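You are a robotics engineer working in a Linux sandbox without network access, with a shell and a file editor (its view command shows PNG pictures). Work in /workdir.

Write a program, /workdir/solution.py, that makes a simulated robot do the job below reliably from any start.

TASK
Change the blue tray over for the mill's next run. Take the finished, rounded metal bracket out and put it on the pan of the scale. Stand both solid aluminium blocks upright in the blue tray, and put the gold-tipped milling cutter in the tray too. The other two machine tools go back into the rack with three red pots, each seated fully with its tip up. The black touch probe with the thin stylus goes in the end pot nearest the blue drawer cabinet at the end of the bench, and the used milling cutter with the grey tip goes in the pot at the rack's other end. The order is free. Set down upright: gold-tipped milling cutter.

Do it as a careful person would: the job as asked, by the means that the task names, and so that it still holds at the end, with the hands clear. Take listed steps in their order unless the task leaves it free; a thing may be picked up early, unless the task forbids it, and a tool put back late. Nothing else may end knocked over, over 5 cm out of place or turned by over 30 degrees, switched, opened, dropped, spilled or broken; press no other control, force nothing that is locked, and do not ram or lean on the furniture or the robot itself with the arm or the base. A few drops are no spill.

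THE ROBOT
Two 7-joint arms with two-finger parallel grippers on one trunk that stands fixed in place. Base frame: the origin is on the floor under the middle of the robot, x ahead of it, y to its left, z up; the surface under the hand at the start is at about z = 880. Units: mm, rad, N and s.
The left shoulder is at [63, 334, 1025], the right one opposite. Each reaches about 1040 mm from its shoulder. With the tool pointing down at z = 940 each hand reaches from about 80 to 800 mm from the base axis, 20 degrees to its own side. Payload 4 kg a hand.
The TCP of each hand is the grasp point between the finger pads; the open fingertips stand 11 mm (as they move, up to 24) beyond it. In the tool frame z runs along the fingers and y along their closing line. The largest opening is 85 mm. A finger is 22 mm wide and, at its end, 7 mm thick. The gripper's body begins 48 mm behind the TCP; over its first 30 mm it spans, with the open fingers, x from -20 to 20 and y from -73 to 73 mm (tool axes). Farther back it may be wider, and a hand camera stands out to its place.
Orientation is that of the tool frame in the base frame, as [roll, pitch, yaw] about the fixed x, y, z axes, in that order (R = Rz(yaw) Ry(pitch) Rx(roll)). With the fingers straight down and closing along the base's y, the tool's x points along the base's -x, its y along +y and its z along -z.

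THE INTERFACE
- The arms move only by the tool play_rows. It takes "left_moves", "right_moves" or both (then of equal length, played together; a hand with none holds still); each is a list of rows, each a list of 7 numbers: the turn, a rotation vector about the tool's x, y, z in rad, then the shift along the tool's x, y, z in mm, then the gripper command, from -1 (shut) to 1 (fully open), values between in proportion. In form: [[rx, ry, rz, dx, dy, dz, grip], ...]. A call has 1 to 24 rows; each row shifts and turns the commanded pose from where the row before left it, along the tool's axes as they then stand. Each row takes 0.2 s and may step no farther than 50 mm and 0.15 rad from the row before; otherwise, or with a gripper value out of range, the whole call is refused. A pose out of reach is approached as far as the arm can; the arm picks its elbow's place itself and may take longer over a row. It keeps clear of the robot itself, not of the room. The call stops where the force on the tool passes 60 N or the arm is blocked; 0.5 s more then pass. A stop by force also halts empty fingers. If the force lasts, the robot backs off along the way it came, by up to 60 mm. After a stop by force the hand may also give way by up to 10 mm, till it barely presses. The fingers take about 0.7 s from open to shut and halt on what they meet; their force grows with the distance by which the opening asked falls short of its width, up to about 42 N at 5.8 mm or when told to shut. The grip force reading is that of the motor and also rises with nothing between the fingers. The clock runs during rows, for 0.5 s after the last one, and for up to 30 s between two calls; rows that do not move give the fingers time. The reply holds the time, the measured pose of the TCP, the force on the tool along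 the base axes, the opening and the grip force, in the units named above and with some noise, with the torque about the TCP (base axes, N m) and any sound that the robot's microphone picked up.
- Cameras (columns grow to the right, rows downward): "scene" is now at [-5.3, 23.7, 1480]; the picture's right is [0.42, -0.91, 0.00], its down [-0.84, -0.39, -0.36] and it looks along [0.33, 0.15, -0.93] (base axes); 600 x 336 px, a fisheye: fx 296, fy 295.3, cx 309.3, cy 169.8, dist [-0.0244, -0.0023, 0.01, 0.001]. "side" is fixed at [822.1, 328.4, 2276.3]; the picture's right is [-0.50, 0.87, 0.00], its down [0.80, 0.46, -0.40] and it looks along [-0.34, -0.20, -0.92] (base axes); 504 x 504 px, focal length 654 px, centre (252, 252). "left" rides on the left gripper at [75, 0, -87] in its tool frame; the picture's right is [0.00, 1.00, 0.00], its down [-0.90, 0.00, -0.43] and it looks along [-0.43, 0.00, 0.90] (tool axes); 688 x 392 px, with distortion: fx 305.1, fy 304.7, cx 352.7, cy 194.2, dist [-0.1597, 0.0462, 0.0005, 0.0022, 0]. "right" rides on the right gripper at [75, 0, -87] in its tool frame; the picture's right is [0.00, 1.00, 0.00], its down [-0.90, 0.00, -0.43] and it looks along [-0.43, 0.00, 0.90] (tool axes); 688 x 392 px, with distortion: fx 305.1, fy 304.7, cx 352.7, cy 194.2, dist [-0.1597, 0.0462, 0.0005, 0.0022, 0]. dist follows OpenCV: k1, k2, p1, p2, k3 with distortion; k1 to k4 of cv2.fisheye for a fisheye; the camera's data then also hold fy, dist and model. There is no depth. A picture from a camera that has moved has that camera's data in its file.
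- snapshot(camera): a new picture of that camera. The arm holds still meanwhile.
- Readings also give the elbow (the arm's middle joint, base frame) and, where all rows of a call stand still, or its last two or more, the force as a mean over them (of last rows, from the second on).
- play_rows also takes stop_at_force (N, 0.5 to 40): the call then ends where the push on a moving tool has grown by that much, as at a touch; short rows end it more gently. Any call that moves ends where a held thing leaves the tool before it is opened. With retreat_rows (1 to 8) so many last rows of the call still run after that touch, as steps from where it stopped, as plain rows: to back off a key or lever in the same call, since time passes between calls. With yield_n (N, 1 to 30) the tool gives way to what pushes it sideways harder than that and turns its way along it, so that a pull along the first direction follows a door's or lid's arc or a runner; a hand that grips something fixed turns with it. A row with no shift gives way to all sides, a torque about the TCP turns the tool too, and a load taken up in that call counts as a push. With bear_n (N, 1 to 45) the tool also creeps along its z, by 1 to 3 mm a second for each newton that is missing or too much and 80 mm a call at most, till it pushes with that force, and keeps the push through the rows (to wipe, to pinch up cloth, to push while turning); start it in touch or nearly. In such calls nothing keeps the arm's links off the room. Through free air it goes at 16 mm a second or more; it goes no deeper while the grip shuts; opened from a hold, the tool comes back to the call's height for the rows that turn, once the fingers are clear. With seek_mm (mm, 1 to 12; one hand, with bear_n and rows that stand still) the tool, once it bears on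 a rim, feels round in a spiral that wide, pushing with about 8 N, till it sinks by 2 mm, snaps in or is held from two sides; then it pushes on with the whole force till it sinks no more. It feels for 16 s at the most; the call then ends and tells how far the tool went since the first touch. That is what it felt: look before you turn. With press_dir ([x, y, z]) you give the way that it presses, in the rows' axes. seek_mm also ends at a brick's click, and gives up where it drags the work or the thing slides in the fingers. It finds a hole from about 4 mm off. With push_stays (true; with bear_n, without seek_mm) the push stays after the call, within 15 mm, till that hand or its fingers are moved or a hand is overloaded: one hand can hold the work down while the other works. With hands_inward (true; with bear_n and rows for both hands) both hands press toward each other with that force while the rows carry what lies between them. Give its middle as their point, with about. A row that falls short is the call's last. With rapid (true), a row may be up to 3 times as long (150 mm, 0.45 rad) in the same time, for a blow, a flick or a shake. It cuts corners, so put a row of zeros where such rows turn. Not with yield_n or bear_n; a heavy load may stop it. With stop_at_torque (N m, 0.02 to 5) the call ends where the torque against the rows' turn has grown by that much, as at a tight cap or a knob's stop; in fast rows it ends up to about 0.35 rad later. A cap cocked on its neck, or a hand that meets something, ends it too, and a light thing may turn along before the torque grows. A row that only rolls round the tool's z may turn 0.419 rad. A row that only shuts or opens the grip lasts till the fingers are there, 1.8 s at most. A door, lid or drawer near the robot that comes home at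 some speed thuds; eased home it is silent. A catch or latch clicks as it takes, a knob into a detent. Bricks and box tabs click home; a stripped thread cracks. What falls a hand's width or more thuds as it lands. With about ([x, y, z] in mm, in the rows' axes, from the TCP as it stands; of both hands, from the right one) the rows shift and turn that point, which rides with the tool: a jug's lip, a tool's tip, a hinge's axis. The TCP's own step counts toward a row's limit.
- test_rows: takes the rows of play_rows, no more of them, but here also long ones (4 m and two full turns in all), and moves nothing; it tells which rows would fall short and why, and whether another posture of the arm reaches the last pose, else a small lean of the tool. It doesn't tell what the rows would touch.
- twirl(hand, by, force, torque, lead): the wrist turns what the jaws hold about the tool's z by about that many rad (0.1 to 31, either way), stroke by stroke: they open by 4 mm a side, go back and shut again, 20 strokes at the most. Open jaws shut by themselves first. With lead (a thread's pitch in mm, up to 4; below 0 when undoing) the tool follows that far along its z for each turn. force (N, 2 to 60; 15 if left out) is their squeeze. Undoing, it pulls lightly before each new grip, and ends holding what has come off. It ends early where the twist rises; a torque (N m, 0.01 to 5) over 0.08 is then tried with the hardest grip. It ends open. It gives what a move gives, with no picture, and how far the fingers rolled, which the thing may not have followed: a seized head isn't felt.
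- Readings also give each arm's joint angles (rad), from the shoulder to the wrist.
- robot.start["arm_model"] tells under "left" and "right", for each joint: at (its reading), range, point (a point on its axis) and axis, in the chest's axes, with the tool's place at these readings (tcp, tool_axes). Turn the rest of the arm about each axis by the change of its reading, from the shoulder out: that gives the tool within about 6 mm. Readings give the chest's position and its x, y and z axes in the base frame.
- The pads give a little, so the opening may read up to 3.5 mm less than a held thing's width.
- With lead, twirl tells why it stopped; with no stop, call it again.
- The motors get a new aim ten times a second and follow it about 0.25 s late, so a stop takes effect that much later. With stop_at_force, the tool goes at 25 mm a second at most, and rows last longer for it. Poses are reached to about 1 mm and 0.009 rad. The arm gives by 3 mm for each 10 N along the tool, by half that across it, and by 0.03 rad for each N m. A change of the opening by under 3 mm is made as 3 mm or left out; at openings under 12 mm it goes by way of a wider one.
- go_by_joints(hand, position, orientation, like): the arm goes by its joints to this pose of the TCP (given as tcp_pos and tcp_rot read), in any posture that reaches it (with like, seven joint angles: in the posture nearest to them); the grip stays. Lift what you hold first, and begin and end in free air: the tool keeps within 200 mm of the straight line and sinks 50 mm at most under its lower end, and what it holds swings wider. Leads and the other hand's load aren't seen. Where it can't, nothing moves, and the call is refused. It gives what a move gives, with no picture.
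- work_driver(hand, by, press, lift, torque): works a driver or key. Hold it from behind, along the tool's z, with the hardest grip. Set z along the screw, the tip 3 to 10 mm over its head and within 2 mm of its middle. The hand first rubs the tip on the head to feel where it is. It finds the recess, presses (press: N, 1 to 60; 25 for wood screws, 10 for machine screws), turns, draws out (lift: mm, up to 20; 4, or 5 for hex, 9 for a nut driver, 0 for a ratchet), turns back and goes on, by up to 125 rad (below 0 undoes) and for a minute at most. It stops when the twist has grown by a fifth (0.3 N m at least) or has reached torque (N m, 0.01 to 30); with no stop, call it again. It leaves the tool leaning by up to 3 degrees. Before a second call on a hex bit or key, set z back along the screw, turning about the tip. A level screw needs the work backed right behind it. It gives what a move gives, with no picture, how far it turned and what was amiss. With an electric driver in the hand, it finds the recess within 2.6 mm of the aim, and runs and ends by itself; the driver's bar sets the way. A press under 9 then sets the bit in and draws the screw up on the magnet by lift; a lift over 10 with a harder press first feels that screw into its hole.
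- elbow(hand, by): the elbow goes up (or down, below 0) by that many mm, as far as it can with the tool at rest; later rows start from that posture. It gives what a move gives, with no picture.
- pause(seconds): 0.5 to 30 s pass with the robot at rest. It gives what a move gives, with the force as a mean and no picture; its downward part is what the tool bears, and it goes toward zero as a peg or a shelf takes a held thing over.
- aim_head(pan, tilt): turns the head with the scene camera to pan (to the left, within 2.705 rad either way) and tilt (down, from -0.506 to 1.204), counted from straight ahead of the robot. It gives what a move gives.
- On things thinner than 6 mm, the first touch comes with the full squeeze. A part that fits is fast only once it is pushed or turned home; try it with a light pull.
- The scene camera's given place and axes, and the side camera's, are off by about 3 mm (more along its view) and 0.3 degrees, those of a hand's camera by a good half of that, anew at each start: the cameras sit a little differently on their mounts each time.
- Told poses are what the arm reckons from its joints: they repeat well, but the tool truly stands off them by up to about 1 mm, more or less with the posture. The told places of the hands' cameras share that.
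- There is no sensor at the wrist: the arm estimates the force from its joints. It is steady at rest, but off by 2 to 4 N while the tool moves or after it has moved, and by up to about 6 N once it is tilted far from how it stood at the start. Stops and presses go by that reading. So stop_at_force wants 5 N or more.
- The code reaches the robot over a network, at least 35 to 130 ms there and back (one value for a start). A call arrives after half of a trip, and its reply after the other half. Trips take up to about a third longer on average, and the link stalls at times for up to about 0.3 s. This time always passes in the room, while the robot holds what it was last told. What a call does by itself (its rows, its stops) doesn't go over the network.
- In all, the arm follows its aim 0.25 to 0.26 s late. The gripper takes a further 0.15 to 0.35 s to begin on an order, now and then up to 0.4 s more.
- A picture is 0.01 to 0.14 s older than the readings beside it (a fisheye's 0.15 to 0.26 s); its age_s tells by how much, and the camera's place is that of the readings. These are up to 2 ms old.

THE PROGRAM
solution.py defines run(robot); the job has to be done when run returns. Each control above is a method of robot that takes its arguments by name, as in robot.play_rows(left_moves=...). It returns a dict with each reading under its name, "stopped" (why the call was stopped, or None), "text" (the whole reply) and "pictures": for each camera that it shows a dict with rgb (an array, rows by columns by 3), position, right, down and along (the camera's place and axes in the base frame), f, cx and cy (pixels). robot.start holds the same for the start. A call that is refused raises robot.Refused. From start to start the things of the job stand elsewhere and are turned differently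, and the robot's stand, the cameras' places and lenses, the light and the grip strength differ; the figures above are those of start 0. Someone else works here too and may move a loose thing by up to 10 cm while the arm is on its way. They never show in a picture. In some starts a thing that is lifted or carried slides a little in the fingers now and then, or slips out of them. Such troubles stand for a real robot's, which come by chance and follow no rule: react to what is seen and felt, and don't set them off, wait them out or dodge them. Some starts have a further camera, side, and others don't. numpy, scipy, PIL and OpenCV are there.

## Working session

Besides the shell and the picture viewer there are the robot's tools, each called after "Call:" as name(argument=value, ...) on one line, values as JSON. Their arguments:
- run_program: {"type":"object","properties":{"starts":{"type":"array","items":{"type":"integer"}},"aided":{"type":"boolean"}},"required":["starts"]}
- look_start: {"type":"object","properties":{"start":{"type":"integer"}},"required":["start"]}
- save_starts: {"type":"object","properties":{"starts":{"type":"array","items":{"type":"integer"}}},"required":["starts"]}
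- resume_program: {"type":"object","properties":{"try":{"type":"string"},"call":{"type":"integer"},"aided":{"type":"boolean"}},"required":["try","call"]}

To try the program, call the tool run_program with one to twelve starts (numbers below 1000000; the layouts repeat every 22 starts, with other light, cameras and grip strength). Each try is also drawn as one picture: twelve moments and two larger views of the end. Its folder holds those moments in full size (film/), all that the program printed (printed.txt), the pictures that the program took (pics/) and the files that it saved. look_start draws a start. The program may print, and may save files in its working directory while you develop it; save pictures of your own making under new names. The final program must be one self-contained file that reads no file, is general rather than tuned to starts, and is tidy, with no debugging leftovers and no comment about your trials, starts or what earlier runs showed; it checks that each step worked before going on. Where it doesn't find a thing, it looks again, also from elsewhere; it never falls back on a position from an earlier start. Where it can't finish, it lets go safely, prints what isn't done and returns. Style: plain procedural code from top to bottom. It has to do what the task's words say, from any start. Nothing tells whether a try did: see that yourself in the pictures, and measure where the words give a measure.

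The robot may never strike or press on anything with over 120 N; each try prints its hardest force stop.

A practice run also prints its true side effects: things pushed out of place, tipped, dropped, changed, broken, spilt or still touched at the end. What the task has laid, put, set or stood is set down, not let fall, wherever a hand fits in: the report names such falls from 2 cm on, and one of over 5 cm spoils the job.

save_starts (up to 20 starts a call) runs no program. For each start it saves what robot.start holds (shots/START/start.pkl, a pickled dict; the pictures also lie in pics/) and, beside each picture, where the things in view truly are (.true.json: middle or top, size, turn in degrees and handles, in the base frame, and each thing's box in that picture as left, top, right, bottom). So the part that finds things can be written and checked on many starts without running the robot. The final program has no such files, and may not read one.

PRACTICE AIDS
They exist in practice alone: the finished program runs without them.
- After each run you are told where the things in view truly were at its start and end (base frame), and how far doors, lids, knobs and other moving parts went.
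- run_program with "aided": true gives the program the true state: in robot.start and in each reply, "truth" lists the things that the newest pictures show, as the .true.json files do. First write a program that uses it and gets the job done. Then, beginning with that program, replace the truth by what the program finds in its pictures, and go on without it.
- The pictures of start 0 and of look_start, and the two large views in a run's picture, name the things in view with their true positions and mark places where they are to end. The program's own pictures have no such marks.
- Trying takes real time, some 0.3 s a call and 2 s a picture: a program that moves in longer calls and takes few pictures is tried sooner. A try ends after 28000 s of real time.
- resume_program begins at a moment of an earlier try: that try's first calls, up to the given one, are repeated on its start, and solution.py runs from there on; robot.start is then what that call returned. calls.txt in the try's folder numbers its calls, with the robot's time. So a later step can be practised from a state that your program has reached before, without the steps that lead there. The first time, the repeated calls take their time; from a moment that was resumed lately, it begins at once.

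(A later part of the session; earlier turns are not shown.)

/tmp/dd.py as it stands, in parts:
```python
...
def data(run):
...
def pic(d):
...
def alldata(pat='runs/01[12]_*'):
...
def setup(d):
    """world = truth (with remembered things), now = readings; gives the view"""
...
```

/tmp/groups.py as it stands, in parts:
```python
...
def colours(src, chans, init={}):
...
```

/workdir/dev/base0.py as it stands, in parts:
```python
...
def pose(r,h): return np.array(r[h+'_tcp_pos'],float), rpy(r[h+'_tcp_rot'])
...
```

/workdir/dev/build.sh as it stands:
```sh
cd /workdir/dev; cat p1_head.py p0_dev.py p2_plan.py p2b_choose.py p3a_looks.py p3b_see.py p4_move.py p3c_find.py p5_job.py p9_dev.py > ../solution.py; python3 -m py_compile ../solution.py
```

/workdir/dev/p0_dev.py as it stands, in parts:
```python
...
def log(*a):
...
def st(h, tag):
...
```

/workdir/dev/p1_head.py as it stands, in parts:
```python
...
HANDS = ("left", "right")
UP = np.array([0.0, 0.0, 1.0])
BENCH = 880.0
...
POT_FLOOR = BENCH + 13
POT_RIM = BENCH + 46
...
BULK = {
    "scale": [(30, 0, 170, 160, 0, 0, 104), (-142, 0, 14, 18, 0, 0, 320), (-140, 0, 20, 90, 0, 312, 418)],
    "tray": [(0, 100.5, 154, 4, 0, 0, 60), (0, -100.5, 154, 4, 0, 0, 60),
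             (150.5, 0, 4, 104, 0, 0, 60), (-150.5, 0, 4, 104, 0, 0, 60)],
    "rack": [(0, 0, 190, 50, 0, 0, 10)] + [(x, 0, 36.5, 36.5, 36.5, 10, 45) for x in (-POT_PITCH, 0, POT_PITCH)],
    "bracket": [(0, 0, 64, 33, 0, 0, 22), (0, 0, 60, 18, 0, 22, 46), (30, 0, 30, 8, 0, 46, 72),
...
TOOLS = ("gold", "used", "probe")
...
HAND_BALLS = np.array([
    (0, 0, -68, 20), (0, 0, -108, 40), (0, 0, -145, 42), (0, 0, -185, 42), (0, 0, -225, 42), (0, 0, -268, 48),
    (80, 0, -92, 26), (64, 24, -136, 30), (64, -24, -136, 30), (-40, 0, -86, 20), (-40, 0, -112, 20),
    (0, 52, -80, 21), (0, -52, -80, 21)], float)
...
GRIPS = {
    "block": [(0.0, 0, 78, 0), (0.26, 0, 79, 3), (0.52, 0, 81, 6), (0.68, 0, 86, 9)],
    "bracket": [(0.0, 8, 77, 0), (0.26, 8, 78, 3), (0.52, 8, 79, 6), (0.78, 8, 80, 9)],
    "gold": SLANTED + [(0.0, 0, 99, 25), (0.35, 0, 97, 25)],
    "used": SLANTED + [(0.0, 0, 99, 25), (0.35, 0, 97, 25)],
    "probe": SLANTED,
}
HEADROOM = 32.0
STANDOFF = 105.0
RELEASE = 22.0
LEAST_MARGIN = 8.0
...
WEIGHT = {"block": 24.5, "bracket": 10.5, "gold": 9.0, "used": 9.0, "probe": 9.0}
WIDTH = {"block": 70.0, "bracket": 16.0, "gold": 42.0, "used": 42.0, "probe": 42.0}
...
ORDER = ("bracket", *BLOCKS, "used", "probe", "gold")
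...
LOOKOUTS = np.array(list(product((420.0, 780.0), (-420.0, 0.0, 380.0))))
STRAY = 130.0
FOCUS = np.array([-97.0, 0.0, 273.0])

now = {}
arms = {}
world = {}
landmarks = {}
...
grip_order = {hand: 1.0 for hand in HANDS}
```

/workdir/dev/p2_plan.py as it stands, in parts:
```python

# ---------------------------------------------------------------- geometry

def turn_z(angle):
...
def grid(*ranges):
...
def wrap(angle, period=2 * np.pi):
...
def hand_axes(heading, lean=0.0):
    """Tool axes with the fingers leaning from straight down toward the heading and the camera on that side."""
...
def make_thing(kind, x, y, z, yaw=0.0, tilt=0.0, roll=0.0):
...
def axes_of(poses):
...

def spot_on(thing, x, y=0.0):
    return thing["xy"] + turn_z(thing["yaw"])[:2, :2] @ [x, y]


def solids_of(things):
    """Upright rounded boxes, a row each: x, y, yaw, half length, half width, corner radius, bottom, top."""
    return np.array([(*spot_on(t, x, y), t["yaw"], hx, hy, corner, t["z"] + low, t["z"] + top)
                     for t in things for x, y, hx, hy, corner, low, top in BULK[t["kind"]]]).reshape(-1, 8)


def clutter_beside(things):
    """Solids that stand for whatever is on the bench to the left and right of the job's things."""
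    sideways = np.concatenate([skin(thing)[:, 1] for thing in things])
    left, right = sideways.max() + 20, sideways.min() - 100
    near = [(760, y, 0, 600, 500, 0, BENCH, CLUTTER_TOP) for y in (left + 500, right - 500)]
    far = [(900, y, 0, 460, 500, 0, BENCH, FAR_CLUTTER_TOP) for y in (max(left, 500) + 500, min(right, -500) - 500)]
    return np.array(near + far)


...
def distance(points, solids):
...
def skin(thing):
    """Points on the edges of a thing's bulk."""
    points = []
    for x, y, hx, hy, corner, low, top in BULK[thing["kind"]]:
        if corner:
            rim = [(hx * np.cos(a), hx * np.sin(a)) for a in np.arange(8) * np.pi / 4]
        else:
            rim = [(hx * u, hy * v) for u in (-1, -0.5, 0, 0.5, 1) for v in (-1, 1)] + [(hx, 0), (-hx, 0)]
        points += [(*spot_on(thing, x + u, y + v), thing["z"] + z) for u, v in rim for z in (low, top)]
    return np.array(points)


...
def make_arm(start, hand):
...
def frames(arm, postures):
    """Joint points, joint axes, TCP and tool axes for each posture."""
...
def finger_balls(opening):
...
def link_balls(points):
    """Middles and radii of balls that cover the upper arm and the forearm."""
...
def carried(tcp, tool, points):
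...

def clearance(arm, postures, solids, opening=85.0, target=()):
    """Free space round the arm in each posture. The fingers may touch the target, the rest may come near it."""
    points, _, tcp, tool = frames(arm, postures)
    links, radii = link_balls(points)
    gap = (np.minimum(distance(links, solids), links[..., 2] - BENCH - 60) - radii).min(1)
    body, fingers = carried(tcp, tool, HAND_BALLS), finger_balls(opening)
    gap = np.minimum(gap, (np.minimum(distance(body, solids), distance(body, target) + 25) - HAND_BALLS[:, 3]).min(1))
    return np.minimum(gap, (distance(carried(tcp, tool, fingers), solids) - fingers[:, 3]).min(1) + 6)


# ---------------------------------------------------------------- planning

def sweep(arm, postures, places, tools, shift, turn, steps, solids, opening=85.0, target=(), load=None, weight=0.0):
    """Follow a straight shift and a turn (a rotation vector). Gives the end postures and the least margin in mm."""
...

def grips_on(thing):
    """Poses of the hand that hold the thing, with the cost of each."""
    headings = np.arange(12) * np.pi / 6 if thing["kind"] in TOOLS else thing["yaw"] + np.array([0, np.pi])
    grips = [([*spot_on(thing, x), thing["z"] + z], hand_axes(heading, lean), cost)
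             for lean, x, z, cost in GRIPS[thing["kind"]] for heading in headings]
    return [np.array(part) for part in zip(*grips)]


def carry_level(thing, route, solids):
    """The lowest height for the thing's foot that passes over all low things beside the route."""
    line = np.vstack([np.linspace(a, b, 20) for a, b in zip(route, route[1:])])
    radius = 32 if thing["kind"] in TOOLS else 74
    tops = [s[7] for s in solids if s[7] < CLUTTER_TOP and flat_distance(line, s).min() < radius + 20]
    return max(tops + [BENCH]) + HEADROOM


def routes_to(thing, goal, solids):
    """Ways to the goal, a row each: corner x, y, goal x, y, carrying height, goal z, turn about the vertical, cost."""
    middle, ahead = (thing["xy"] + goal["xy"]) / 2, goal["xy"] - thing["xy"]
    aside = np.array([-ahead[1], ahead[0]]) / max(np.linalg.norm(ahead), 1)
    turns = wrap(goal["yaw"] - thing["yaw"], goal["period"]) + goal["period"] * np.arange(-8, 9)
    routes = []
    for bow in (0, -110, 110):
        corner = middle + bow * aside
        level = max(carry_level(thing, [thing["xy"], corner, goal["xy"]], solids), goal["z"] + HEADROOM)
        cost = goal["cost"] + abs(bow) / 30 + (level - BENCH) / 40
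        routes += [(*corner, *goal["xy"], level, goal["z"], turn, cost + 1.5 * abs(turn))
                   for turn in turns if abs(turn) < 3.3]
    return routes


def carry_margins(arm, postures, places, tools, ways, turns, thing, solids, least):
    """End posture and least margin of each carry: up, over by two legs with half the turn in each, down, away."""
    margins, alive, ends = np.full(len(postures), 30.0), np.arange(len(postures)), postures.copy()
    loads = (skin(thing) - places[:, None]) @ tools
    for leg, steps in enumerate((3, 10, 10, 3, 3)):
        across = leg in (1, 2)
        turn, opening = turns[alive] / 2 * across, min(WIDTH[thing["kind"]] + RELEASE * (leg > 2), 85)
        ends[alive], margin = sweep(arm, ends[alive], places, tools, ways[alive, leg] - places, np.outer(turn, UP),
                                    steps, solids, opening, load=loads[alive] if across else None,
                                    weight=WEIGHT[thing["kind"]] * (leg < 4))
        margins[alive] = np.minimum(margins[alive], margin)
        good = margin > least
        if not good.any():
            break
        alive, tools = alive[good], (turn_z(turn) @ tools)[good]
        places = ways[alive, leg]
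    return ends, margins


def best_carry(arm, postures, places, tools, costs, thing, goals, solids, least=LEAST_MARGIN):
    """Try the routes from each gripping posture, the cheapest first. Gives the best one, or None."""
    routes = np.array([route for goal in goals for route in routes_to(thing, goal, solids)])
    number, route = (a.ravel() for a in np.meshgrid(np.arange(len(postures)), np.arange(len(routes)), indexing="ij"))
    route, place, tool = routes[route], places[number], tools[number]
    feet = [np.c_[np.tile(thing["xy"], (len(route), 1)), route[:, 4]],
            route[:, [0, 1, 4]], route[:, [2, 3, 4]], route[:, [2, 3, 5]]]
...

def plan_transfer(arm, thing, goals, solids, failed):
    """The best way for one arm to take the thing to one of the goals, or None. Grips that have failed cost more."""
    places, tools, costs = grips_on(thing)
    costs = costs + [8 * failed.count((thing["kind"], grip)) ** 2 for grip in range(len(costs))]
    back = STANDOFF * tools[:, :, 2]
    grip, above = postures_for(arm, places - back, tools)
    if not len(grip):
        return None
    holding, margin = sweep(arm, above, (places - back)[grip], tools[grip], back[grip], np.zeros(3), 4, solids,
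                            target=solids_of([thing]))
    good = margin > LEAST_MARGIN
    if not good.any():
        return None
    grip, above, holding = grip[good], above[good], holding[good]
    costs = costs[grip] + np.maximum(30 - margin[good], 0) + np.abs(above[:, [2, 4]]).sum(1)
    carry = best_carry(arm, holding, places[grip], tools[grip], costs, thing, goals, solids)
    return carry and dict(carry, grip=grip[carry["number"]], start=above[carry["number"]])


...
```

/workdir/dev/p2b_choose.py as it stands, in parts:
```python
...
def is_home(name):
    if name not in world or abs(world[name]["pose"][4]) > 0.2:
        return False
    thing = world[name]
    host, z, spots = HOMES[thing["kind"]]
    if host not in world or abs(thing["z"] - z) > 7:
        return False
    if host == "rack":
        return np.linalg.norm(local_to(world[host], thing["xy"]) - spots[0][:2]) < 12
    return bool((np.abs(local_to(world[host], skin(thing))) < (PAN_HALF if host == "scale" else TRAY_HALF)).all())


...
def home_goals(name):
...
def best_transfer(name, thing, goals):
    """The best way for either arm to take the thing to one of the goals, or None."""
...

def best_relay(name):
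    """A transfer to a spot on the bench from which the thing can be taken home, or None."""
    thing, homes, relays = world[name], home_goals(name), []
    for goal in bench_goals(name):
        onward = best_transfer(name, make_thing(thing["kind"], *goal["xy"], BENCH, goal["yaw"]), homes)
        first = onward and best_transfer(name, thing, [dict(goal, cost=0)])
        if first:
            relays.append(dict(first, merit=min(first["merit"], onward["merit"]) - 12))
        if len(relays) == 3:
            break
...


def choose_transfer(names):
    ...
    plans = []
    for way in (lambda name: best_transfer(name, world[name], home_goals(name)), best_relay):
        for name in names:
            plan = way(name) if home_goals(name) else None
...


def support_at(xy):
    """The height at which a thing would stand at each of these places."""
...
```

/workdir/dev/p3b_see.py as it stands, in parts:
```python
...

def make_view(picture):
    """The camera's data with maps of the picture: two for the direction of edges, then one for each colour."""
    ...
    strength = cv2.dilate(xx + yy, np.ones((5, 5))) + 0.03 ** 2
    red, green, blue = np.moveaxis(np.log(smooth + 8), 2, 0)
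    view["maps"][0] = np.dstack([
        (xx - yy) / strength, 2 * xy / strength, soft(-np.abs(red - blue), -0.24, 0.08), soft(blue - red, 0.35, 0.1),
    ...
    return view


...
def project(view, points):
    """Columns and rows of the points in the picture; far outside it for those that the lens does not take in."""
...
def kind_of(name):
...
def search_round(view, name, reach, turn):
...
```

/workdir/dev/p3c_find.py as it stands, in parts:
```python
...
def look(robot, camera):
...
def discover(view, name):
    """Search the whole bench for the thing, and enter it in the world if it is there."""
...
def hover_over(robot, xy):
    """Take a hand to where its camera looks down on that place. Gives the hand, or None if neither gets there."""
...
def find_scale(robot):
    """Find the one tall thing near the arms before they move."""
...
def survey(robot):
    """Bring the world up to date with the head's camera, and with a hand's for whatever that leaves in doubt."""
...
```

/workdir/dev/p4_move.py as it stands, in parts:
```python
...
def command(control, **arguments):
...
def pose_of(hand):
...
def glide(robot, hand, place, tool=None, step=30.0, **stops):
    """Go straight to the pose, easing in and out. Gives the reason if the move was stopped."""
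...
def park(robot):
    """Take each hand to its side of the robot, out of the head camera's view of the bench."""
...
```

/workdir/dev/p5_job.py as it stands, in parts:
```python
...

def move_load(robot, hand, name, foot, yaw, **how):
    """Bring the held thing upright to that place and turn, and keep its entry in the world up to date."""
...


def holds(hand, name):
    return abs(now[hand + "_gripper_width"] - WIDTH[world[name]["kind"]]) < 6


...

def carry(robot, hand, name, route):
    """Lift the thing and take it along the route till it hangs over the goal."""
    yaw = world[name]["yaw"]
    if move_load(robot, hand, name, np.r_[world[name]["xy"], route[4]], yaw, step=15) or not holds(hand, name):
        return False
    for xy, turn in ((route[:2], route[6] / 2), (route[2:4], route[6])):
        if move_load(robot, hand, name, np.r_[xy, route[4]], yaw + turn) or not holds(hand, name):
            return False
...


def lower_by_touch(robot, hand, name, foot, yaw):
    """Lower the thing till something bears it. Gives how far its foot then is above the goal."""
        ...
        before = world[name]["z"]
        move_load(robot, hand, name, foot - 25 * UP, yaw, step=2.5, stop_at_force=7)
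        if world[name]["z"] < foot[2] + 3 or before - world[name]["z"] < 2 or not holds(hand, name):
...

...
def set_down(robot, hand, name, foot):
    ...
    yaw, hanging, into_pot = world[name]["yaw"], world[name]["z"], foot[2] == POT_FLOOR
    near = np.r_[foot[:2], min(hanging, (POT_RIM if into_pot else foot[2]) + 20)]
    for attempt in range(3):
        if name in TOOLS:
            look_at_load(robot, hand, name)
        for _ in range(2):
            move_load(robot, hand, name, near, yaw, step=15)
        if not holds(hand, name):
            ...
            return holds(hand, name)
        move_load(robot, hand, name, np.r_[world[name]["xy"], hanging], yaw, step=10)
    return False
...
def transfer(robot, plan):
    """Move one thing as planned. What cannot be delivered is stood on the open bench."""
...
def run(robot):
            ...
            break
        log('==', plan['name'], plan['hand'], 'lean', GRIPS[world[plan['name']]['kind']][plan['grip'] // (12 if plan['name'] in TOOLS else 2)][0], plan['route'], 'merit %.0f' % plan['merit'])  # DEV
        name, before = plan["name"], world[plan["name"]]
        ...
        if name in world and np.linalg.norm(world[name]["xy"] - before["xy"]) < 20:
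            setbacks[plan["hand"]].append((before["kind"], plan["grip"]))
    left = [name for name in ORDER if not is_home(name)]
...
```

View /tmp/v/a.png

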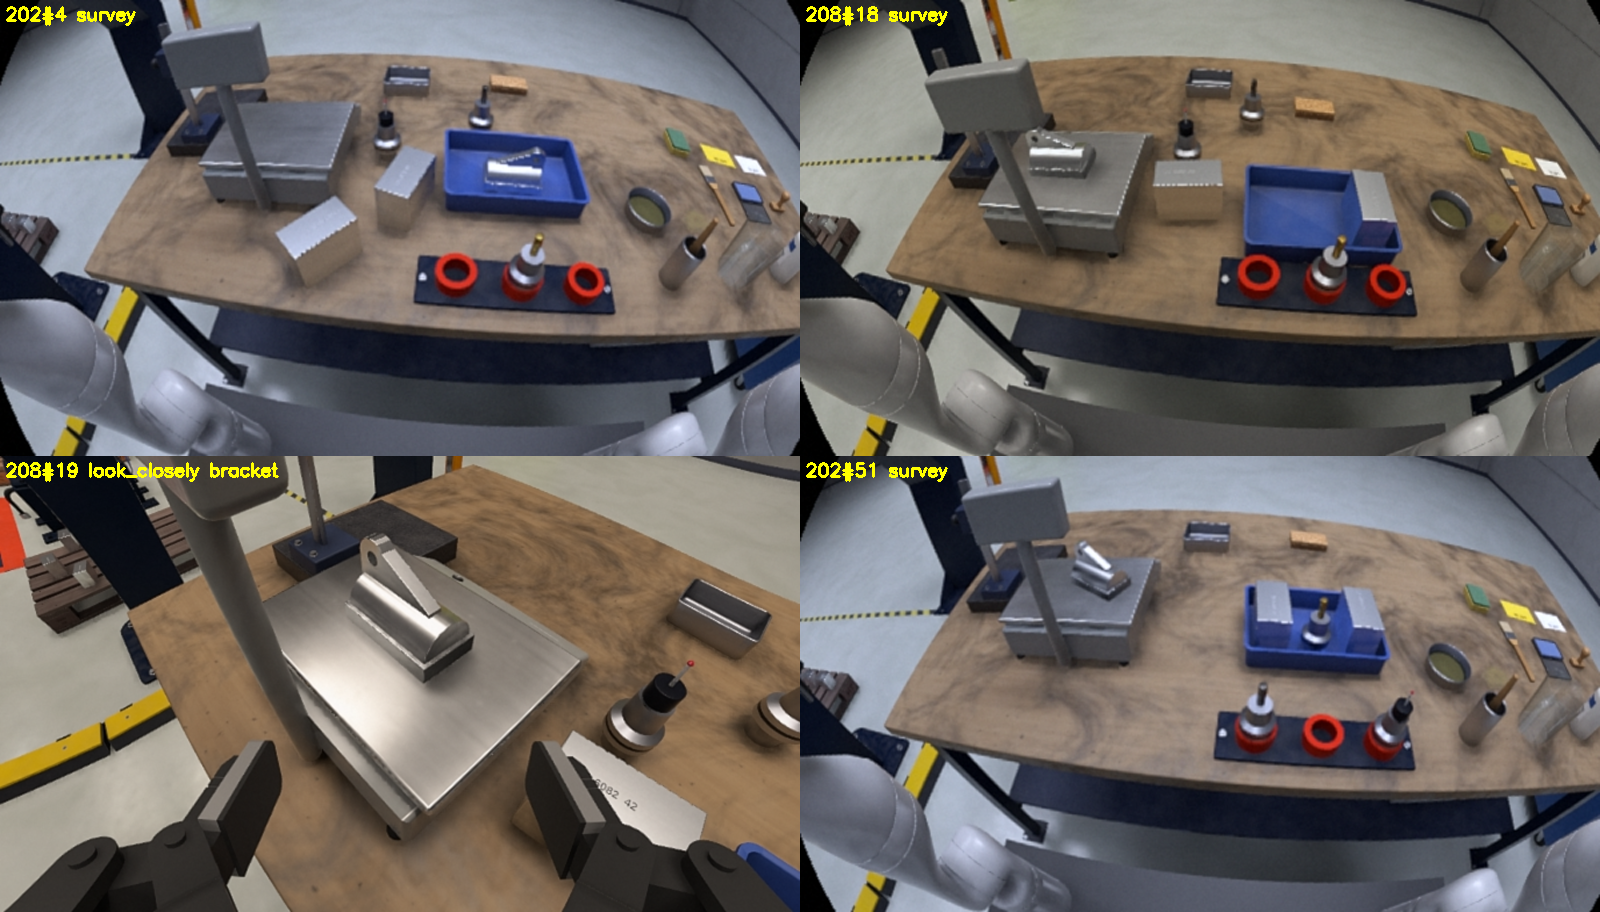

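```bash
cd /tmp; cat > /tmp/wb.py <<'E'
import sys; sys.path.insert(0,'/tmp')
from dd import *
S=np.mgrid[300:900:20,-500:500:20,BENCH:BENCH+1].reshape(3,-1).T
def cast(view):
    c,r=project(view,S); h,w=view['rgb'].shape[:2]; ok=(c>1)&(c<w-2)&(r>1)&(r<h-2)
    L=np.log(view['rgb'][r[ok].astype(int),c[ok].astype(int)]+8.)
    wood=(L[:,0]-L[:,2]>.2)&(L[:,0]-L[:,1]<.45)
    return np.r_[np.median(L[wood,0]-L[wood,2]),np.median(L[wood,0]-L[wood,1]),np.median(L[wood,1]),wood.sum()] if wood.sum()>10 else np.full(4,np.nan)
for r in sorted(glob.glob('/workdir/runs/01[34]_*')):
    D=data(r); out={}
    for d in D[2:]:
        if d['tag'].startswith(('find','look_at')): continue
        v=dict(pic(d)); v['axes']=np.array([v['right'],v['down'],v['along']]).T; v['close']=v.get('model')!='fisheye'
        out.setdefault(d['cam'],[]).append(cast(v))
    print(r[-3:],' | '.join('%s %s sd %.2f'%(k[0],np.nanmedian(v,0)[:3],np.nanstd(np.array(v)[:,0])) for k,v in sorted(out.items())))
E
python3 /tmp/wb.py
```

```text
134 l [0.33 0.15 4.9 ] sd 0.01 | r [0.31 0.14 4.88] sd 0.01 | s [0.31 0.13 4.94] sd 0.00
146 l [0.37 0.14 4.64] sd 0.02 | r [0.37 0.14 4.8 ] sd 0.02 | s [0.39 0.15 4.96] sd 0.00
158 l [0.38 0.16 4.7 ] sd 0.01 | r [0.43 0.2  4.78] sd 0.01 | s [0.45 0.19 4.79] sd 0.00
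200 l [0.39 0.17 4.6 ] sd 0.02 | r [0.28 0.12 5.03] sd 0.01 | s [0.34 0.14 4.99] sd 0.00
201 l [0.25 0.11 4.82] sd 0.01 | r [0.24 0.1  4.9 ] sd 0.00 | s [0.28 0.13 4.86] sd 0.00
202 l [0.25 0.1  4.8 ] sd 0.01 | r [0.27 0.13 4.88] sd 0.01 | s [0.23 0.12 4.88] sd 0.00
203 l [0.32 0.14 4.93] sd 0.02 | r [0.35 0.14 4.86] sd 0.02 | s [0.32 0.13 5.  ] sd 0.00
204 l [0.31 0.13 4.83] sd 0.02 | r [0.3  0.13 4.75] sd 0.02 | s [0.37 0.18 4.84] sd 0.00
205 l [0.29 0.12 4.89] sd 0.01 | s [0.28 0.1  4.78] sd 0.00
206 l [0.34 0.14 4.85] sd 0.01 | r [0.5  0.23 4.94] sd 0.02 | s [0.36 0.16 4.93] sd 0.00
207 l [0.32 0.13 4.94] sd 0.01 | r [0.35 0.15 4.94] sd 0.02 | s [0.31 0.13 4.99] sd 0.00
208 l [0.49 0.22 4.57] sd 0.02 | r [0.4  0.15 4.69] sd 0.02 | s [0.43 0.18 4.7 ] sd 0.00
209 l [0.39 0.17 4.74] sd 0.02 | r [0.35 0.16 4.76] sd 0.02 | s [0.37 0.17 4.93] sd 0.00
210 l [0.3  0.12 4.97] sd 0.02 | r [0.29 0.12 4.89] sd 0.01 | s [0.3  0.12 4.92] sd 0.00
211 r [0.38 0.18 4.93] sd 0.02 | s [0.35 0.15 4.95] sd 0.00
```

```bash
cd /workdir/dev; python3 - <<'E'
def sub(f,a,b):
    s=open(f).read(); assert s.count(a)==1,(f,a,s.count(a)); open(f,'w').write(s.replace(a,b))
sub('p3b_see.py','''def make_view(picture):''','''def colour_cast(view, colours):
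    """How far the wood of the bench top differs from its usual hue in a picture's logarithmic colours."""
    column, row = project(view, grid(range(260, 940, 20), range(-900, 900, 20), [BENCH]))
    inside = (column > 0) & (column < colours.shape[1] - 1) & (row > 0) & (row < colours.shape[0] - 1)
    hues = colours[row[inside].astype(int), column[inside].astype(int)]
    hues = hues - hues[:, 1:2] - WOOD
    hues = hues[(np.abs(hues) < 0.16).all(1)]
    return np.median(hues, 0) if len(hues) > 40 else np.zeros(3)


def make_view(picture):''')
sub('p3b_see.py','''    red, green, blue = np.moveaxis(np.log(smooth + 8), 2, 0)
''','''    colours = np.log(smooth + 8)
    red, green, blue = np.moveaxis(colours - colour_cast(view, colours), 2, 0)
''')
sub('p1_head.py','STRAY = 130.0\n','STRAY = 130.0\nWOOD = np.array([0.15, 0.0, -0.2])\n')
E
cat > /tmp/wb2.py <<'E'
import sys; sys.path.insert(0,'/tmp')
import dd
from dd import *
cc=dd.colour_cast; R={}
for d in alldata('runs/01[34]_*'):
    if d['tag'].startswith(('find','look_at','run')) or not d['truth']: continue
    for k,f in enumerate((lambda v,c:0,cc)):
        dd.colour_cast=f; view,W=setup(d)
        for n in W if d['cam']=='scene' else [d['tag'].split(' ',1)[-1]]:
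            if n not in W or abs(W[n]['pose'][4])>.1 or abs(W[n]['z']-support_at(W[n]['xy'][None])[0])>3 and n in ORDER: continue
            fit=search_round(view,n,10,.06)
            R.setdefault((d['cam']=='scene',kind_of(n)),[[],[]])[k].append(fit['score'])
for k in sorted(R): print(k,len(R[k][0]),np.percentile(R[k][0],[0,3,10,50]),np.percentile(R[k][1],[0,3,10,50]))
E
python3 /tmp/wb2.py
```

```text
(False, 'block') 136 [0.36 0.43 0.46 0.59] [0.39 0.44 0.49 0.62]
(False, 'bracket') 63 [0.28 0.44 0.51 0.57] [0.17 0.45 0.52 0.59]
(False, 'gold') 49 [0.38 0.43 0.46 0.58] [0.4  0.44 0.48 0.57]
(False, 'probe') 46 [0.41 0.44 0.45 0.51] [0.41 0.45 0.46 0.51]
(False, 'rack') 30 [0.55 0.56 0.58 0.63] [0.55 0.56 0.58 0.63]
(False, 'tray') 18 [0.69 0.71 0.74 0.86] [0.72 0.73 0.73 0.87]
(False, 'used') 45 [0.49 0.5  0.53 0.61] [0.49 0.5  0.53 0.61]
(True, 'block') 308 [-1.    0.45  0.54  0.67] [-1.    0.56  0.61  0.69]
(True, 'bracket') 169 [-1.   -1.    0.41  0.48] [-1.   -1.    0.41  0.48]
(True, 'gold') 154 [0.29 0.48 0.5  0.59] [0.43 0.48 0.53 0.6 ]
(True, 'probe') 169 [-1.    0.02  0.47  0.5 ] [-1.    0.02  0.47  0.51]
(True, 'rack') 169 [0.27 0.42 0.44 0.63] [0.27 0.41 0.44 0.63]
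(True, 'scale') 169 [0.04 0.41 0.51 0.54] [0.04 0.41 0.52 0.55]
(True, 'tray') 167 [0.39 0.48 0.55 0.66] [0.41 0.48 0.54 0.66]
(True, 'used') 169 [-1.   -1.    0.48  0.59] [-1.   -1.    0.51  0.6 ]
```

```bash
cd /workdir; ls runs | tr '\n' ' '; for f in runs/01[1-4]*/log.txt; do grep -q "left the tool" $f && { echo $f; grep -E "left the tool| shut | == " $f | grep -B2 "!!.*left the tool" | cut -c1-130; }; done
```

```text
002_start1 004_start0 005_start3 006_start1 007_start1 008_start1 009_start1 010_start1 011_start1 011_start14 011_start4 012_start110 012_start112 012_start113 012_start115 012_start116 012_start117 012_start118 012_start119 012_start120 012_start123 012_start126 012_start131 013_start134 013_start146 013_start158 014_start200 014_start201 014_start202 014_start203 014_start204 014_start205 014_start206 014_start207 014_start208 014_start209 014_start210 014_start211 runs/011_start1/log.txt
218      shut [704.4  -8.7 965.1] F [-2.2, 1.4, -0.1] w 43.1 36.4  
220      move [ 703.8   -8.9 1034.5] F [-1.0, 0.8, -0.4] w 28.5 1.3 stopped in row 6 (left hand): the held thing left the tool; th
220    !! stop move stopped in row 6 (left hand): the held thing left the tool; the commanded pose is now the measured one
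--
330      shut [633.7 192.3 965. ] F [0.8, 1.4, -0.3] w 43.1 36.4  
332      move [ 634.3  192.7 1077.3] F [-0.9, -1.3, -0.9] w 17.7 1.6 stopped in row 9 (right hand): the held thing left the tool; 
332    !! stop move stopped in row 9 (right hand): the held thing left the tool; the commanded pose is now the measured one
runs/011_start4/log.txt
428      shut [566.9  76.2 959.1] F [-2.1, 2.1, 0.8] w 69.9 30.6  
434      move [ 486.1  111.5 1050.3] F [0.9, 0.8, -0.4] w 0.0 13.8 stopped in row 7 (left hand): the held thing left the tool; the
434    !! stop move stopped in row 7 (left hand): the held thing left the tool; the commanded pose is now the measured one
runs/012_start112/log.txt
46      shut [ 570.  -155.9  962.8] F [1.6, 0.6, 1.0] w 16.0 30.8  
48      move [ 569.8 -156.7 1038.1] F [2.5, -0.4, -0.4] w 0.0 24.8 stopped in row 7 (left hand): the held thing left the tool; the
48    !! stop move stopped in row 7 (left hand): the held thing left the tool; the commanded pose is now the measured one
runs/012_start119/log.txt
394      shut [ 240.2 -200.1  992.8] F [0.2, 2.3, -0.8] w 41.6 31.7  
396      move [ 240.8 -200.5 1055.4] F [1.9, -1.4, -0.8] w 13.1 22.1 stopped in row 6 (right hand): the held thing left the tool; 
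396    !! stop move stopped in row 6 (right hand): the held thing left the tool; the commanded pose is now the measured one
runs/012_start126/log.txt
161      shut [754.3  21.5 965. ] F [1.2, -0.2, -1.1] w 43.2 30.2  
169      move [ 240.5   70.2 1095.3] F [0.8, -2.5, -1.8] w 30.4 1.6 stopped in row 11 (left hand): the held thing left the tool; t
169    !! stop move stopped in row 11 (left hand): the held thing left the tool; the commanded pose is now the measured one
--
387      shut [240.2 -49.8 977.8] F [2.4, -2.4, -1.1] w 42.9 29.8  
389      move [ 240.   -50.  1046.3] F [1.9, -0.6, -1.7] w 32.5 0.1 stopped in row 7 (left hand): the held thing left the tool; th
389    !! stop move stopped in row 7 (left hand): the held thing left the tool; the commanded pose is now the measured one
runs/013_start158/log.txt
486      shut [421.9 168.5 966.1] F [-2.4, 2.1, 0.6] w 69.9 34.9  
488      move [ 422.4  168.1 1036.7] F [0.8, 1.2, 0.7] w 25.6 1.9 stopped in row 6 (right hand): the held thing left the tool; the
488    !! stop move stopped in row 6 (right hand): the held thing left the tool; the commanded pose is now the measured one
--
601      shut [567.5  75.9 959.3] F [0.1, -3.7, -0.2] w 69.9 34.2  
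604      move [ 567.5   76.8 1038.9] F [-2.2, -0.2, -1.3] w 32.8 2.0 stopped in row 8 (left hand): the held thing left the tool; t
604    !! stop move stopped in row 8 (left hand): the held thing left the tool; the commanded pose is now the measured one
runs/014_start201/log.txt
121      shut [470.1  -4.5 961.3] F [0.4, 0.5, 0.6] w 16.0 32.6  
123      move [ 470.9   -4.7 1029.1] F [2.0, -0.8, -0.5] w 0.0 23.5 stopped in row 6 (left hand): the held thing left the tool; th
123    !! stop move stopped in row 6 (left hand): the held thing left the tool; the commanded pose is now the measured one
runs/014_start209/log.txt
126      shut [ 469.3 -126.7  961.2] F [0.6, 0.0, -0.1] w 15.8 44.0  
128      move [ 469.4 -126.8 1030.6] F [1.1, 1.8, -0.1] w 0.0 35.1 stopped in row 6 (left hand): the held thing left the tool; the
128    !! stop move stopped in row 6 (left hand): the held thing left the tool; the commanded pose is now the measured one
--
446      shut [684.2 155.5 965.6] F [-0.7, 2.4, -3.4] w 42.5 43.4  
460      move [ 237.5 -272.1 1039.3] F [1.1, 2.8, 5.8] w 5.0 42.1 stopped in row 7 (left hand): the held thing left the tool; the 
460    !! stop move stopped in row 7 (left hand): the held thing left the tool; the commanded pose is now the measured one
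--
517      shut [ 241.4 -151.2  978.2] F [0.7, 2.2, 2.4] w 43.2 43.6  
519      move [ 241.2 -151.5 1053.9] F [0.4, 0.0, -0.4] w 32.8 1.2 stopped in row 8 (right hand): the held thing left the tool; th
519    !! stop move stopped in row 8 (right hand): the held thing left the tool; the commanded pose is now the measured one
```

```bash
cd /workdir/dev; cp -r /workdir/dev /workdir/dev_v14; cp ../solution.py /workdir/dev_v14/solution_v14.py; python3 - <<'E'
def sub(f,a,b):
    s=open(f).read(); assert s.count(a)==1,(f,a,s.count(a)); open(f,'w').write(s.replace(a,b))
def cut(f,a,b,new):
    s=open(f).read(); i=s.index(a); j=s.index(b,i); open(f,'w').write(s[:i]+new+s[j:])
P='p2_plan.py'
cut(P,'def solids_of','def clutter_beside','''def stands(thing):
    return abs(thing["pose"][4]) < 0.3


def solids_of(things):
    """Upright rounded boxes, a row each: x, y, yaw, half length, half width, corner radius, bottom, top."""
    solids = []
    for thing in things:
        lean = np.eye(3) if stands(thing) else axes_of(thing["pose"] * [0, 0, 0, 0, 1, 1])
        for x, y, hx, hy, corner, low, top in BULK[thing["kind"]]:
            (x, y, z), (hx, hy, hz) = lean @ [x, y, (low + top) / 2], np.abs(lean) @ [hx, hy, (top - low) / 2]
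            solids.append((*spot_on(thing, x, y), thing["yaw"], hx, hy, corner if stands(thing) else 0,
                           thing["z"] + z - hz, thing["z"] + z + hz))
    return np.array(solids).reshape(-1, 8)


''')
sub(P,'''        points += [(*spot_on(thing, x + u, y + v), thing["z"] + z) for u, v in rim for z in (low, top)]
    return np.array(points)''','''        points += [(x + u, y + v, z) for u, v in rim for z in (low, top)]
    return points @ axes_of(thing["pose"]).T + thing["pose"][:3]''')
cut(P,'def clearance','# ------------------------------------------------','''def clearance(arm, postures, solids, opening=85.0, target=()):
    """Free space round the arm in each posture. The fingers may touch the target, the rest may come near it."""
    points, _, tcp, tool = frames(arm, postures)
    links, radii = link_balls(points)
    body, fingers = carried(tcp, tool, HAND_BALLS), carried(tcp, tool, finger_balls(opening))
    gaps = [np.minimum(distance(links, solids), links[..., 2] - BENCH - 60) - radii,
            np.min([distance(body, solids), distance(body, target) + 25, body[..., 2] - BENCH], 0) - HAND_BALLS[:, 3],
            np.minimum(distance(fingers, solids), fingers[..., 2] - BENCH + 3) + 6 - finger_balls(opening)[:, 3]]
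    return np.hstack(gaps).min(1)


''')
cut(P,'def grips_on','def carry_level','''def grips_on(thing):
    """Poses of the hand that hold the thing, with the cost of each."""
    if stands(thing):
        headings = np.arange(12) * np.pi / 6 if thing["kind"] in TOOLS else (0, np.pi)
        grips = [((x, 0, z), hand_axes(heading, lean), cost)
                 for lean, x, z, cost in GRIPS[thing["kind"]] for heading in headings]
    else:
        grips = [((x, 0, z), hand_axes(np.pi * (lean < 0), lean), cost) for lean, x, z, cost in FALLEN_GRIPS]
    places, tools, costs = (np.array(part) for part in zip(*grips))
    axes = axes_of(thing["pose"])
    return places @ axes.T + thing["pose"][:3], axes @ tools, costs


''')
cut(P,'def routes_to','def plan_transfer','''def routes_to(thing, goal, solids):
    """Ways to the goal, a row each: corner x, y, goal x, y, carrying height, goal z, turn about the vertical, cost."""
    middle, ahead = (thing["xy"] + goal["xy"]) / 2, goal["xy"] - thing["xy"]
    aside = np.array([-ahead[1], ahead[0]]) / max(np.linalg.norm(ahead), 1)
    turns = wrap(goal["yaw"] - thing["yaw"], goal["period"]) + goal["period"] * np.arange(-8, 9)
    routes = []
    for bow in (0, -110, 110):
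        corner = middle + bow * aside
        level = max(carry_level(thing, [thing["xy"], corner, goal["xy"]], solids), goal["z"] + HEADROOM)
        level += thing["z"] - skin(thing)[:, 2].min()
        cost = goal["cost"] + abs(bow) / 30 + (level - BENCH) / 40
        routes += [(*corner, *goal["xy"], level, goal["z"], turn, cost + 1.5 * abs(turn))
                   for turn in turns if abs(turn) < 3.3]
    return routes


def waypoints(thing, routes):
    """The thing's poses on each route: lifted, at the corner, upright over the goal, and standing there."""
    poses = np.tile(thing["pose"], (len(routes), 4, 1))
    poses[:, 0, 2] = routes[:, 4]
    poses[:, 1:, :3] = routes[:, [[0, 1, 4], [2, 3, 4], [2, 3, 5]]]
    poses[:, 1:, 3] += np.outer(routes[:, 6], [0.5, 1, 1])
    poses[:, 1:, 4:] *= [[0.5], [0], [0]]
    return poses


def carry_margins(arm, postures, places, tools, thing, solids, least):
    """End posture and least margin of each carry through six poses: gripping, the waypoints, and drawn back."""
    margins, alive, ends = np.full(len(postures), 30.0), np.arange(len(postures)), postures.copy()
    loads = (skin(thing) - places[:, :1]) @ tools[:, 0]
    for leg, steps in enumerate((3, 10, 10, 3, 3)):
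        place, tool = places[alive, leg], tools[alive, leg]
        turn = Rotation.from_matrix(tools[alive, leg + 1] @ tool.transpose(0, 2, 1)).as_rotvec()
        ends[alive], margin = sweep(arm, ends[alive], place, tool, places[alive, leg + 1] - place, turn, steps, solids,
                                    min(WIDTH[thing["kind"]] + RELEASE * (leg > 2), 85),
                                    load=loads[alive] if leg in (1, 2) else None,
                                    weight=WEIGHT[thing["kind"]] * (leg < 4))
        margins[alive] = np.minimum(margins[alive], margin)
        alive = alive[margin > least]
        if not len(alive):
            break
    return ends, margins


def best_carry(arm, postures, places, tools, costs, thing, goals, solids, least=LEAST_MARGIN):
    """Try the routes from each gripping posture, the cheapest first. Gives the best one, or None."""
    routes = np.array([route for goal in goals for route in routes_to(thing, goal, solids)])
    poses = waypoints(thing, routes)
    poses = np.concatenate([np.tile(thing["pose"], (len(routes), 1, 1)), poses, poses[:, 3:]], 1)
    turns = axes_of(poses.reshape(-1, 6)).reshape(-1, 6, 3, 3) @ axes_of(thing["pose"]).T
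    ways = poses[..., :3] + np.einsum("rwij,gj->grwi", turns, places - thing["pose"][:3])
    pointing = np.einsum("rwij,gj->grwi", turns, tools[..., 2])
    ways[:, :, 5] -= STANDOFF * pointing[:, :, 5]
    span = np.linalg.norm(ways - arm["lengths"][2] * pointing - arm["shoulder"], axis=3)[..., 1:5]
    number, route = np.nonzero((span.max(2) < arm["lengths"][:2].sum() - 10) & (span.min(2) > 245))
    cost = costs[number] + routes[route, 7]
    order, best = np.argsort(cost), None
    for first in range(0, min(len(order), 12000), 400):
        some = order[first:first + 400]
        if best and (best["merit"] > 30 - cost[some[0]] or first >= 4000):
            break
        ends, margins = carry_margins(arm, postures[number[some]], ways[number[some], route[some]],
                                      turns[route[some]] @ tools[number[some], None], thing, solids, least)
        for i, end, margin in zip(some, ends, margins):
            if margin > least and (not best or margin - cost[i] > best["merit"]):
                best = {"number": number[i], "route": routes[route[i]], "end": end, "merit": margin - cost[i]}
    return best


''')
sub('p1_head.py','HEADROOM = 32.0','''FALLEN_GRIPS = [(1.15, -5, 81, 0), (1.3, -5, 78, 2), (1.42, -5, 76, 4), (-0.95, -5, 83, 4), (-1.15, -5, 81, 4)]
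HEADROOM = 32.0''')
E
cat /tmp/t3.py; grep -n "yaw" p5_job.py p2b_choose.py | wc -l
```

```text
import sys,time,pickle; sys.path.insert(0,'/workdir/dev')
exec(''.join(open(f'/workdir/dev/{f}.py').read() for f in('p1_head','p2_plan','p2b_choose','p4_move')))
from layouts import layout
np.set_printoptions(precision=2,suppress=True,linewidth=200)
st=pickle.load(open('/workdir/shots/0/start.pkl','rb'))
for h,s in zip(HANDS,(1,-1)):
    arms[h]=make_arm(st,h); now[h+'_joint angles']=postures_for(arms[h],np.array([[110,s*600,1230.]]),hand_axes(s*1.4)[None],(0,))[1][0]
if sys.argv[1]=='t': ORDER=("bracket","used","probe",*BLOCKS,"gold")
for s in [int(a) for a in sys.argv[2:]]:
    world.clear(); out=[]; t0=time.time()
    for k,t in layout(s).items(): world[{'block1':BLOCKS[0],'block2':BLOCKS[1]}.get(k,k)]=make_thing(t['kind'],*t['xy'],t['z'],t['yaw'])
    for it in range(12):
        todo=[n for n in ORDER if not is_home(n)]
        if not todo: break
        ready=[n for n in todo if n!='gold' or not set(todo)&{'bracket',*BLOCKS}]
        p=choose_transfer(ready)
        if not p: out.append(f'NONE {todo}'); break
        n=p['name']; t=world[n]; r=p['route']; nh=12 if n in TOOLS else 2
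        out.append(f"{n[:2]}{'*' if r[5]==BENCH else ''} {p['hand'][0]} l{GRIPS[t['kind']][p['grip']//nh][0]} m{p['merit']:.0f}")
        world[n]=make_thing(t['kind'],*r[2:4],r[5],t['yaw']+r[6])
    print(s,' | '.join(out),f'{time.time()-t0:.0f}s',flush=True)
24
```

```bash
cd /workdir/dev; cat > /tmp/ed.py <<'E'
import os; os.chdir('/workdir/dev')
def sub(f,a,b):
    s=open(f).read(); assert s.count(a)==1,(f,a,s.count(a)); open(f,'w').write(s.replace(a,b))
def cut(f,a,b,new):
    s=open(f).read(); i=s.index(a); j=s.index(b,i) if b else len(s); open(f,'w').write(s[:i]+new+s[j:])
E
python3 - <<'E'
exec(open('/tmp/ed.py').read())
P='p5_job.py'
cut(P,'def move_load','def holds','''def move_load(robot, hand, name, pose, **how):
    """Bring the held thing to the pose, and keep its entry in the world up to date. True if it got there."""
    place, tool = pose_of(hand)
    offset, axes = (world[name]["pose"][:3] - place) @ tool, tool.T @ axes_of(world[name]["pose"])
    tool = axes_of(pose) @ axes.T
    stopped = glide(robot, hand, pose[:3] - tool @ offset, tool, **how)
    place, tool = pose_of(hand)
    world[name] = make_thing(world[name]["kind"], *(place + tool @ offset), *angles_of(tool @ axes, pose[3]))
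    st(hand, 'move')  # DEV
    holds(hand, name) or log('   !! lost', name, world[name]['pose'])  # DEV
    return not stopped and holds(hand, name)


''')
sub('p2_plan.py','def spot_on','''def angles_of(axes, about):
    """Yaw, tilt and roll of the axes, with the yaw near the given one."""
    axes = turn_z(-about) @ axes
    side = np.sign(axes[1, 1])
    yaw = np.arctan2(-side * axes[0, 1], side * axes[1, 1])
    axes = turn_z(-yaw) @ axes
    return about + yaw, np.arctan2(axes[0, 2], axes[2, 2]), -np.arcsin(axes[1, 2])


def spot_on''')
cut(P,'def carry(','def lower_by_touch','''def carry(robot, hand, name, route):
    """Lift the thing and take it along the route till it hangs upright over the goal."""
    lifted, corner, over, _ = waypoints(world[name], route[None])[0]
    return all(move_load(robot, hand, name, pose, step=step) for pose, step in ((lifted, 15), (corner, 30), (over, 30)))


''')
sub(P,'move_load(robot, hand, name, foot - 25 * UP, yaw, step=2.5','move_load(robot, hand, name, np.r_[foot - 25 * UP, yaw, 0, 0], step=2.5')
sub(P,'min(hanging, (POT_RIM if into_pot else foot[2]) + 20)]','min(hanging, (POT_RIM if into_pot else foot[2]) + 20), yaw, 0, 0]')
sub(P,'move_load(robot, hand, name, near, yaw, step=15)','move_load(robot, hand, name, near, step=15)')
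sub(P,'np.r_[world[name]["xy"], hanging], yaw, step=10)','np.r_[world[name]["xy"], hanging, yaw, 0, 0], step=10)')
sub(P,'''        if name in TOOLS:
            look_at_load''','''        if name in TOOLS and pose_of(hand)[1][2, 0] > -0.1:
            look_at_load''')
sub(P,'''    if name in TOOLS:
        across''','''    if name in TOOLS and stands(world[name]):
        across''')
sub(P,'''setbacks[plan["hand"]].append((before["kind"], plan["grip"]))''','''setbacks[plan["hand"]].append(plan["start"])''')
sub(P,''''lean', GRIPS[world[plan['name']]['kind']][plan['grip'] // (12 if plan['name'] in TOOLS else 2)][0],''',''''lean', GRIPS[world[plan['name']]['kind']][plan['grip'] // (12 if plan['name'] in TOOLS else 2)][0] if stands(world[plan['name']]) else FALLEN_GRIPS[plan['grip']][0],''')
sub('p2_plan.py','''    costs = costs + [8 * failed.count((thing["kind"], grip)) ** 2 for grip in range(len(costs))]
    back = STANDOFF * tools[:, :, 2]
''','''    back = STANDOFF * tools[:, :, 2]
    costs = costs + 8 * sum(np.linalg.norm(places - back - place, axis=1) < 15 for place in failed) ** 2
''')
sub(P,'setbacks[plan["hand"]].append(plan["start"])','setbacks[plan["hand"]].append(frames(arms[plan["hand"]], plan["start"][None])[2][0])')
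sub('p2b_choose.py','''    for way in (lambda name: best_transfer(name, world[name], home_goals(name)), best_relay):
''','''    for way in (best_homing, best_relay):
''')
sub('p2b_choose.py','def best_relay','''def best_homing(name):
    """A transfer straight home, or None. A fallen tool is stood on the bench first."""
    return best_transfer(name, world[name], home_goals(name)) if stands(world[name]) else None


def best_relay''')
sub('p2b_choose.py','abs(world[name]["pose"][4]) > 0.2','not stands(world[name])')
E
cd /tmp; python3 - <<'E'
exec(''.join(open(f'/workdir/dev/{f}.py').read() for f in('p1_head','p2_plan')))
r=np.random.default_rng(0)
for i in range(4):
    p=np.r_[0,0,0,r.uniform(-4,4),[0,.9,1.57,1.83][i]+.01,r.normal()*.02]
    A=axes_of(p); q=np.r_[0,0,0,angles_of(A,p[3]+.02)]; print(p[3:].round(3),q[3:].round(3),abs(axes_of(q)-A).max())
E
```

```text
[ 1.096  0.01  -0.003] [ 1.096  0.01  -0.003] 2.3493703332266858e-05
[-3.672e+00  9.100e-01  2.000e-03] [-3.674e+00  9.100e-01  1.000e-03] 0.0008757941574946693
[2.506 1.58  0.007] [2.499 1.58  0.   ] 6.65528969367446e-05
[0.853 1.84  0.019] [8.35e-01 1.84e+00 1.00e-03] 0.004681272720956531
```

```bash
cd /workdir/dev; python3 - <<'E'
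exec(open('/tmp/ed.py').read())
cut('p2_plan.py','def angles_of','def spot_on','')
sub('p5_job.py','''*(place + tool @ offset), *angles_of(tool @ axes, pose[3]))''','''*(place + tool @ offset),
                             *Rotation.from_matrix(tool @ axes).as_euler("ZYX"))''')
E
cat > p8_drop.py <<'E'


def run(robot):
    now.update(robot.start)
    arms.update({hand: make_arm(robot.start, hand) for hand in HANDS})
    find_scale(robot); park(robot); landmarks['cabinet'] = np.array([500., -1500])
    command(robot.aim_head, pan=0.1, tilt=0.9)
    discover(look(robot, "scene"), "scale")
    survey(robot)
    rng = np.random.default_rng(int(world['tray']['xy'].sum() * 100))
    def drop_carry(robot, hand, name, route):
        lifted, corner, over, _ = waypoints(world[name], route[None])[0]
        move_load(robot, hand, name, lifted, step=15)
        s = rng.uniform(0.1, 2)
        if s > 1: move_load(robot, hand, name, corner)
        p = lifted + s * (corner - lifted) if s < 1 else corner + (s - 1) * (over - corner)
        a = lifted if s < 1 else corner
        d = (p - a)[:3]; d = d / np.linalg.norm(d)
        p[4] = -0.1; p[:3] -= 60 * d
        move_load(robot, hand, name, p)
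        grip_order[hand] = 0.2
        command(robot.play_rows, **{hand + '_moves': [[0, 0, 0, *(25 * d @ pose_of(hand)[1]).tolist(), 0.2]] * 4})
        log('   !! dropped', name, p[:3], now.get('sound'))
        return False
    globals()['carry'] = drop_carry
    for name in ('used', 'probe', 'gold'):
        if name == 'gold': world.pop('bracket'); plan = best_transfer(name, world[name], [{"xy": spot_on(world['tray'], 0, 0), "z": BENCH + 110, "yaw": 0, "cost": 0, "period": np.pi / 6}])
        else: plan = best_homing(name)
        if not plan: continue
        if plan['route'][5] == POT_FLOOR: plan['route'][5] += 0.01
        transfer(robot, plan)
        park(robot)
        look(robot, 'scene')
        for t in now['truth']:
            if t['name'].startswith({'used': 'used', 'probe': 'touch', 'gold': 'gold'}[name]):
                log('   !! true', name, t.get('centre'), t.get('tilt'), t.get('yaw'), t.get('foot_top_z'))
                world[name] = make_thing(name, *t['centre'][:2], BENCH)
                hand = hover_over(robot, np.array(t['centre'][:2]))
                if hand: look(robot, hand); park(robot)
E
cat p1_head.py p0_dev.py p2_plan.py p2b_choose.py p3a_looks.py p3b_see.py p4_move.py p3c_find.py p5_job.py p8_drop.py p9_dev.py > ../solution.py; python3 -m py_compile ../solution.py; sed -i 's/GRIPS\[t\[.kind.\]\]/GRIPS[t["kind"]]/' /tmp/t3.py; python3 /tmp/t3.py b 0 2 4
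```

```text
0 br l l0.26 m23 | fi r l0.0 m13 | se l l0.0 m11 | us r l0.62 m18 | pr r l0.62 m17 | go r l0.62 m2 29s
2 br l l0.52 m11 | fi r l0.0 m13 | se l l0.68 m8 | us r l0.62 m19 | pr r l0.62 m16 | go r l0.0 m2 33s
4 us r l0.78 m13 | pr l l0.62 m5 | br* r l0.26 m-12 | br l l0.52 m0 | fi* l l0.0 m-4 | fi r l0.68 m8 | se* l l0.26 m-4 | se r l0.68 m8 | go r l0.62 m3 77s
```

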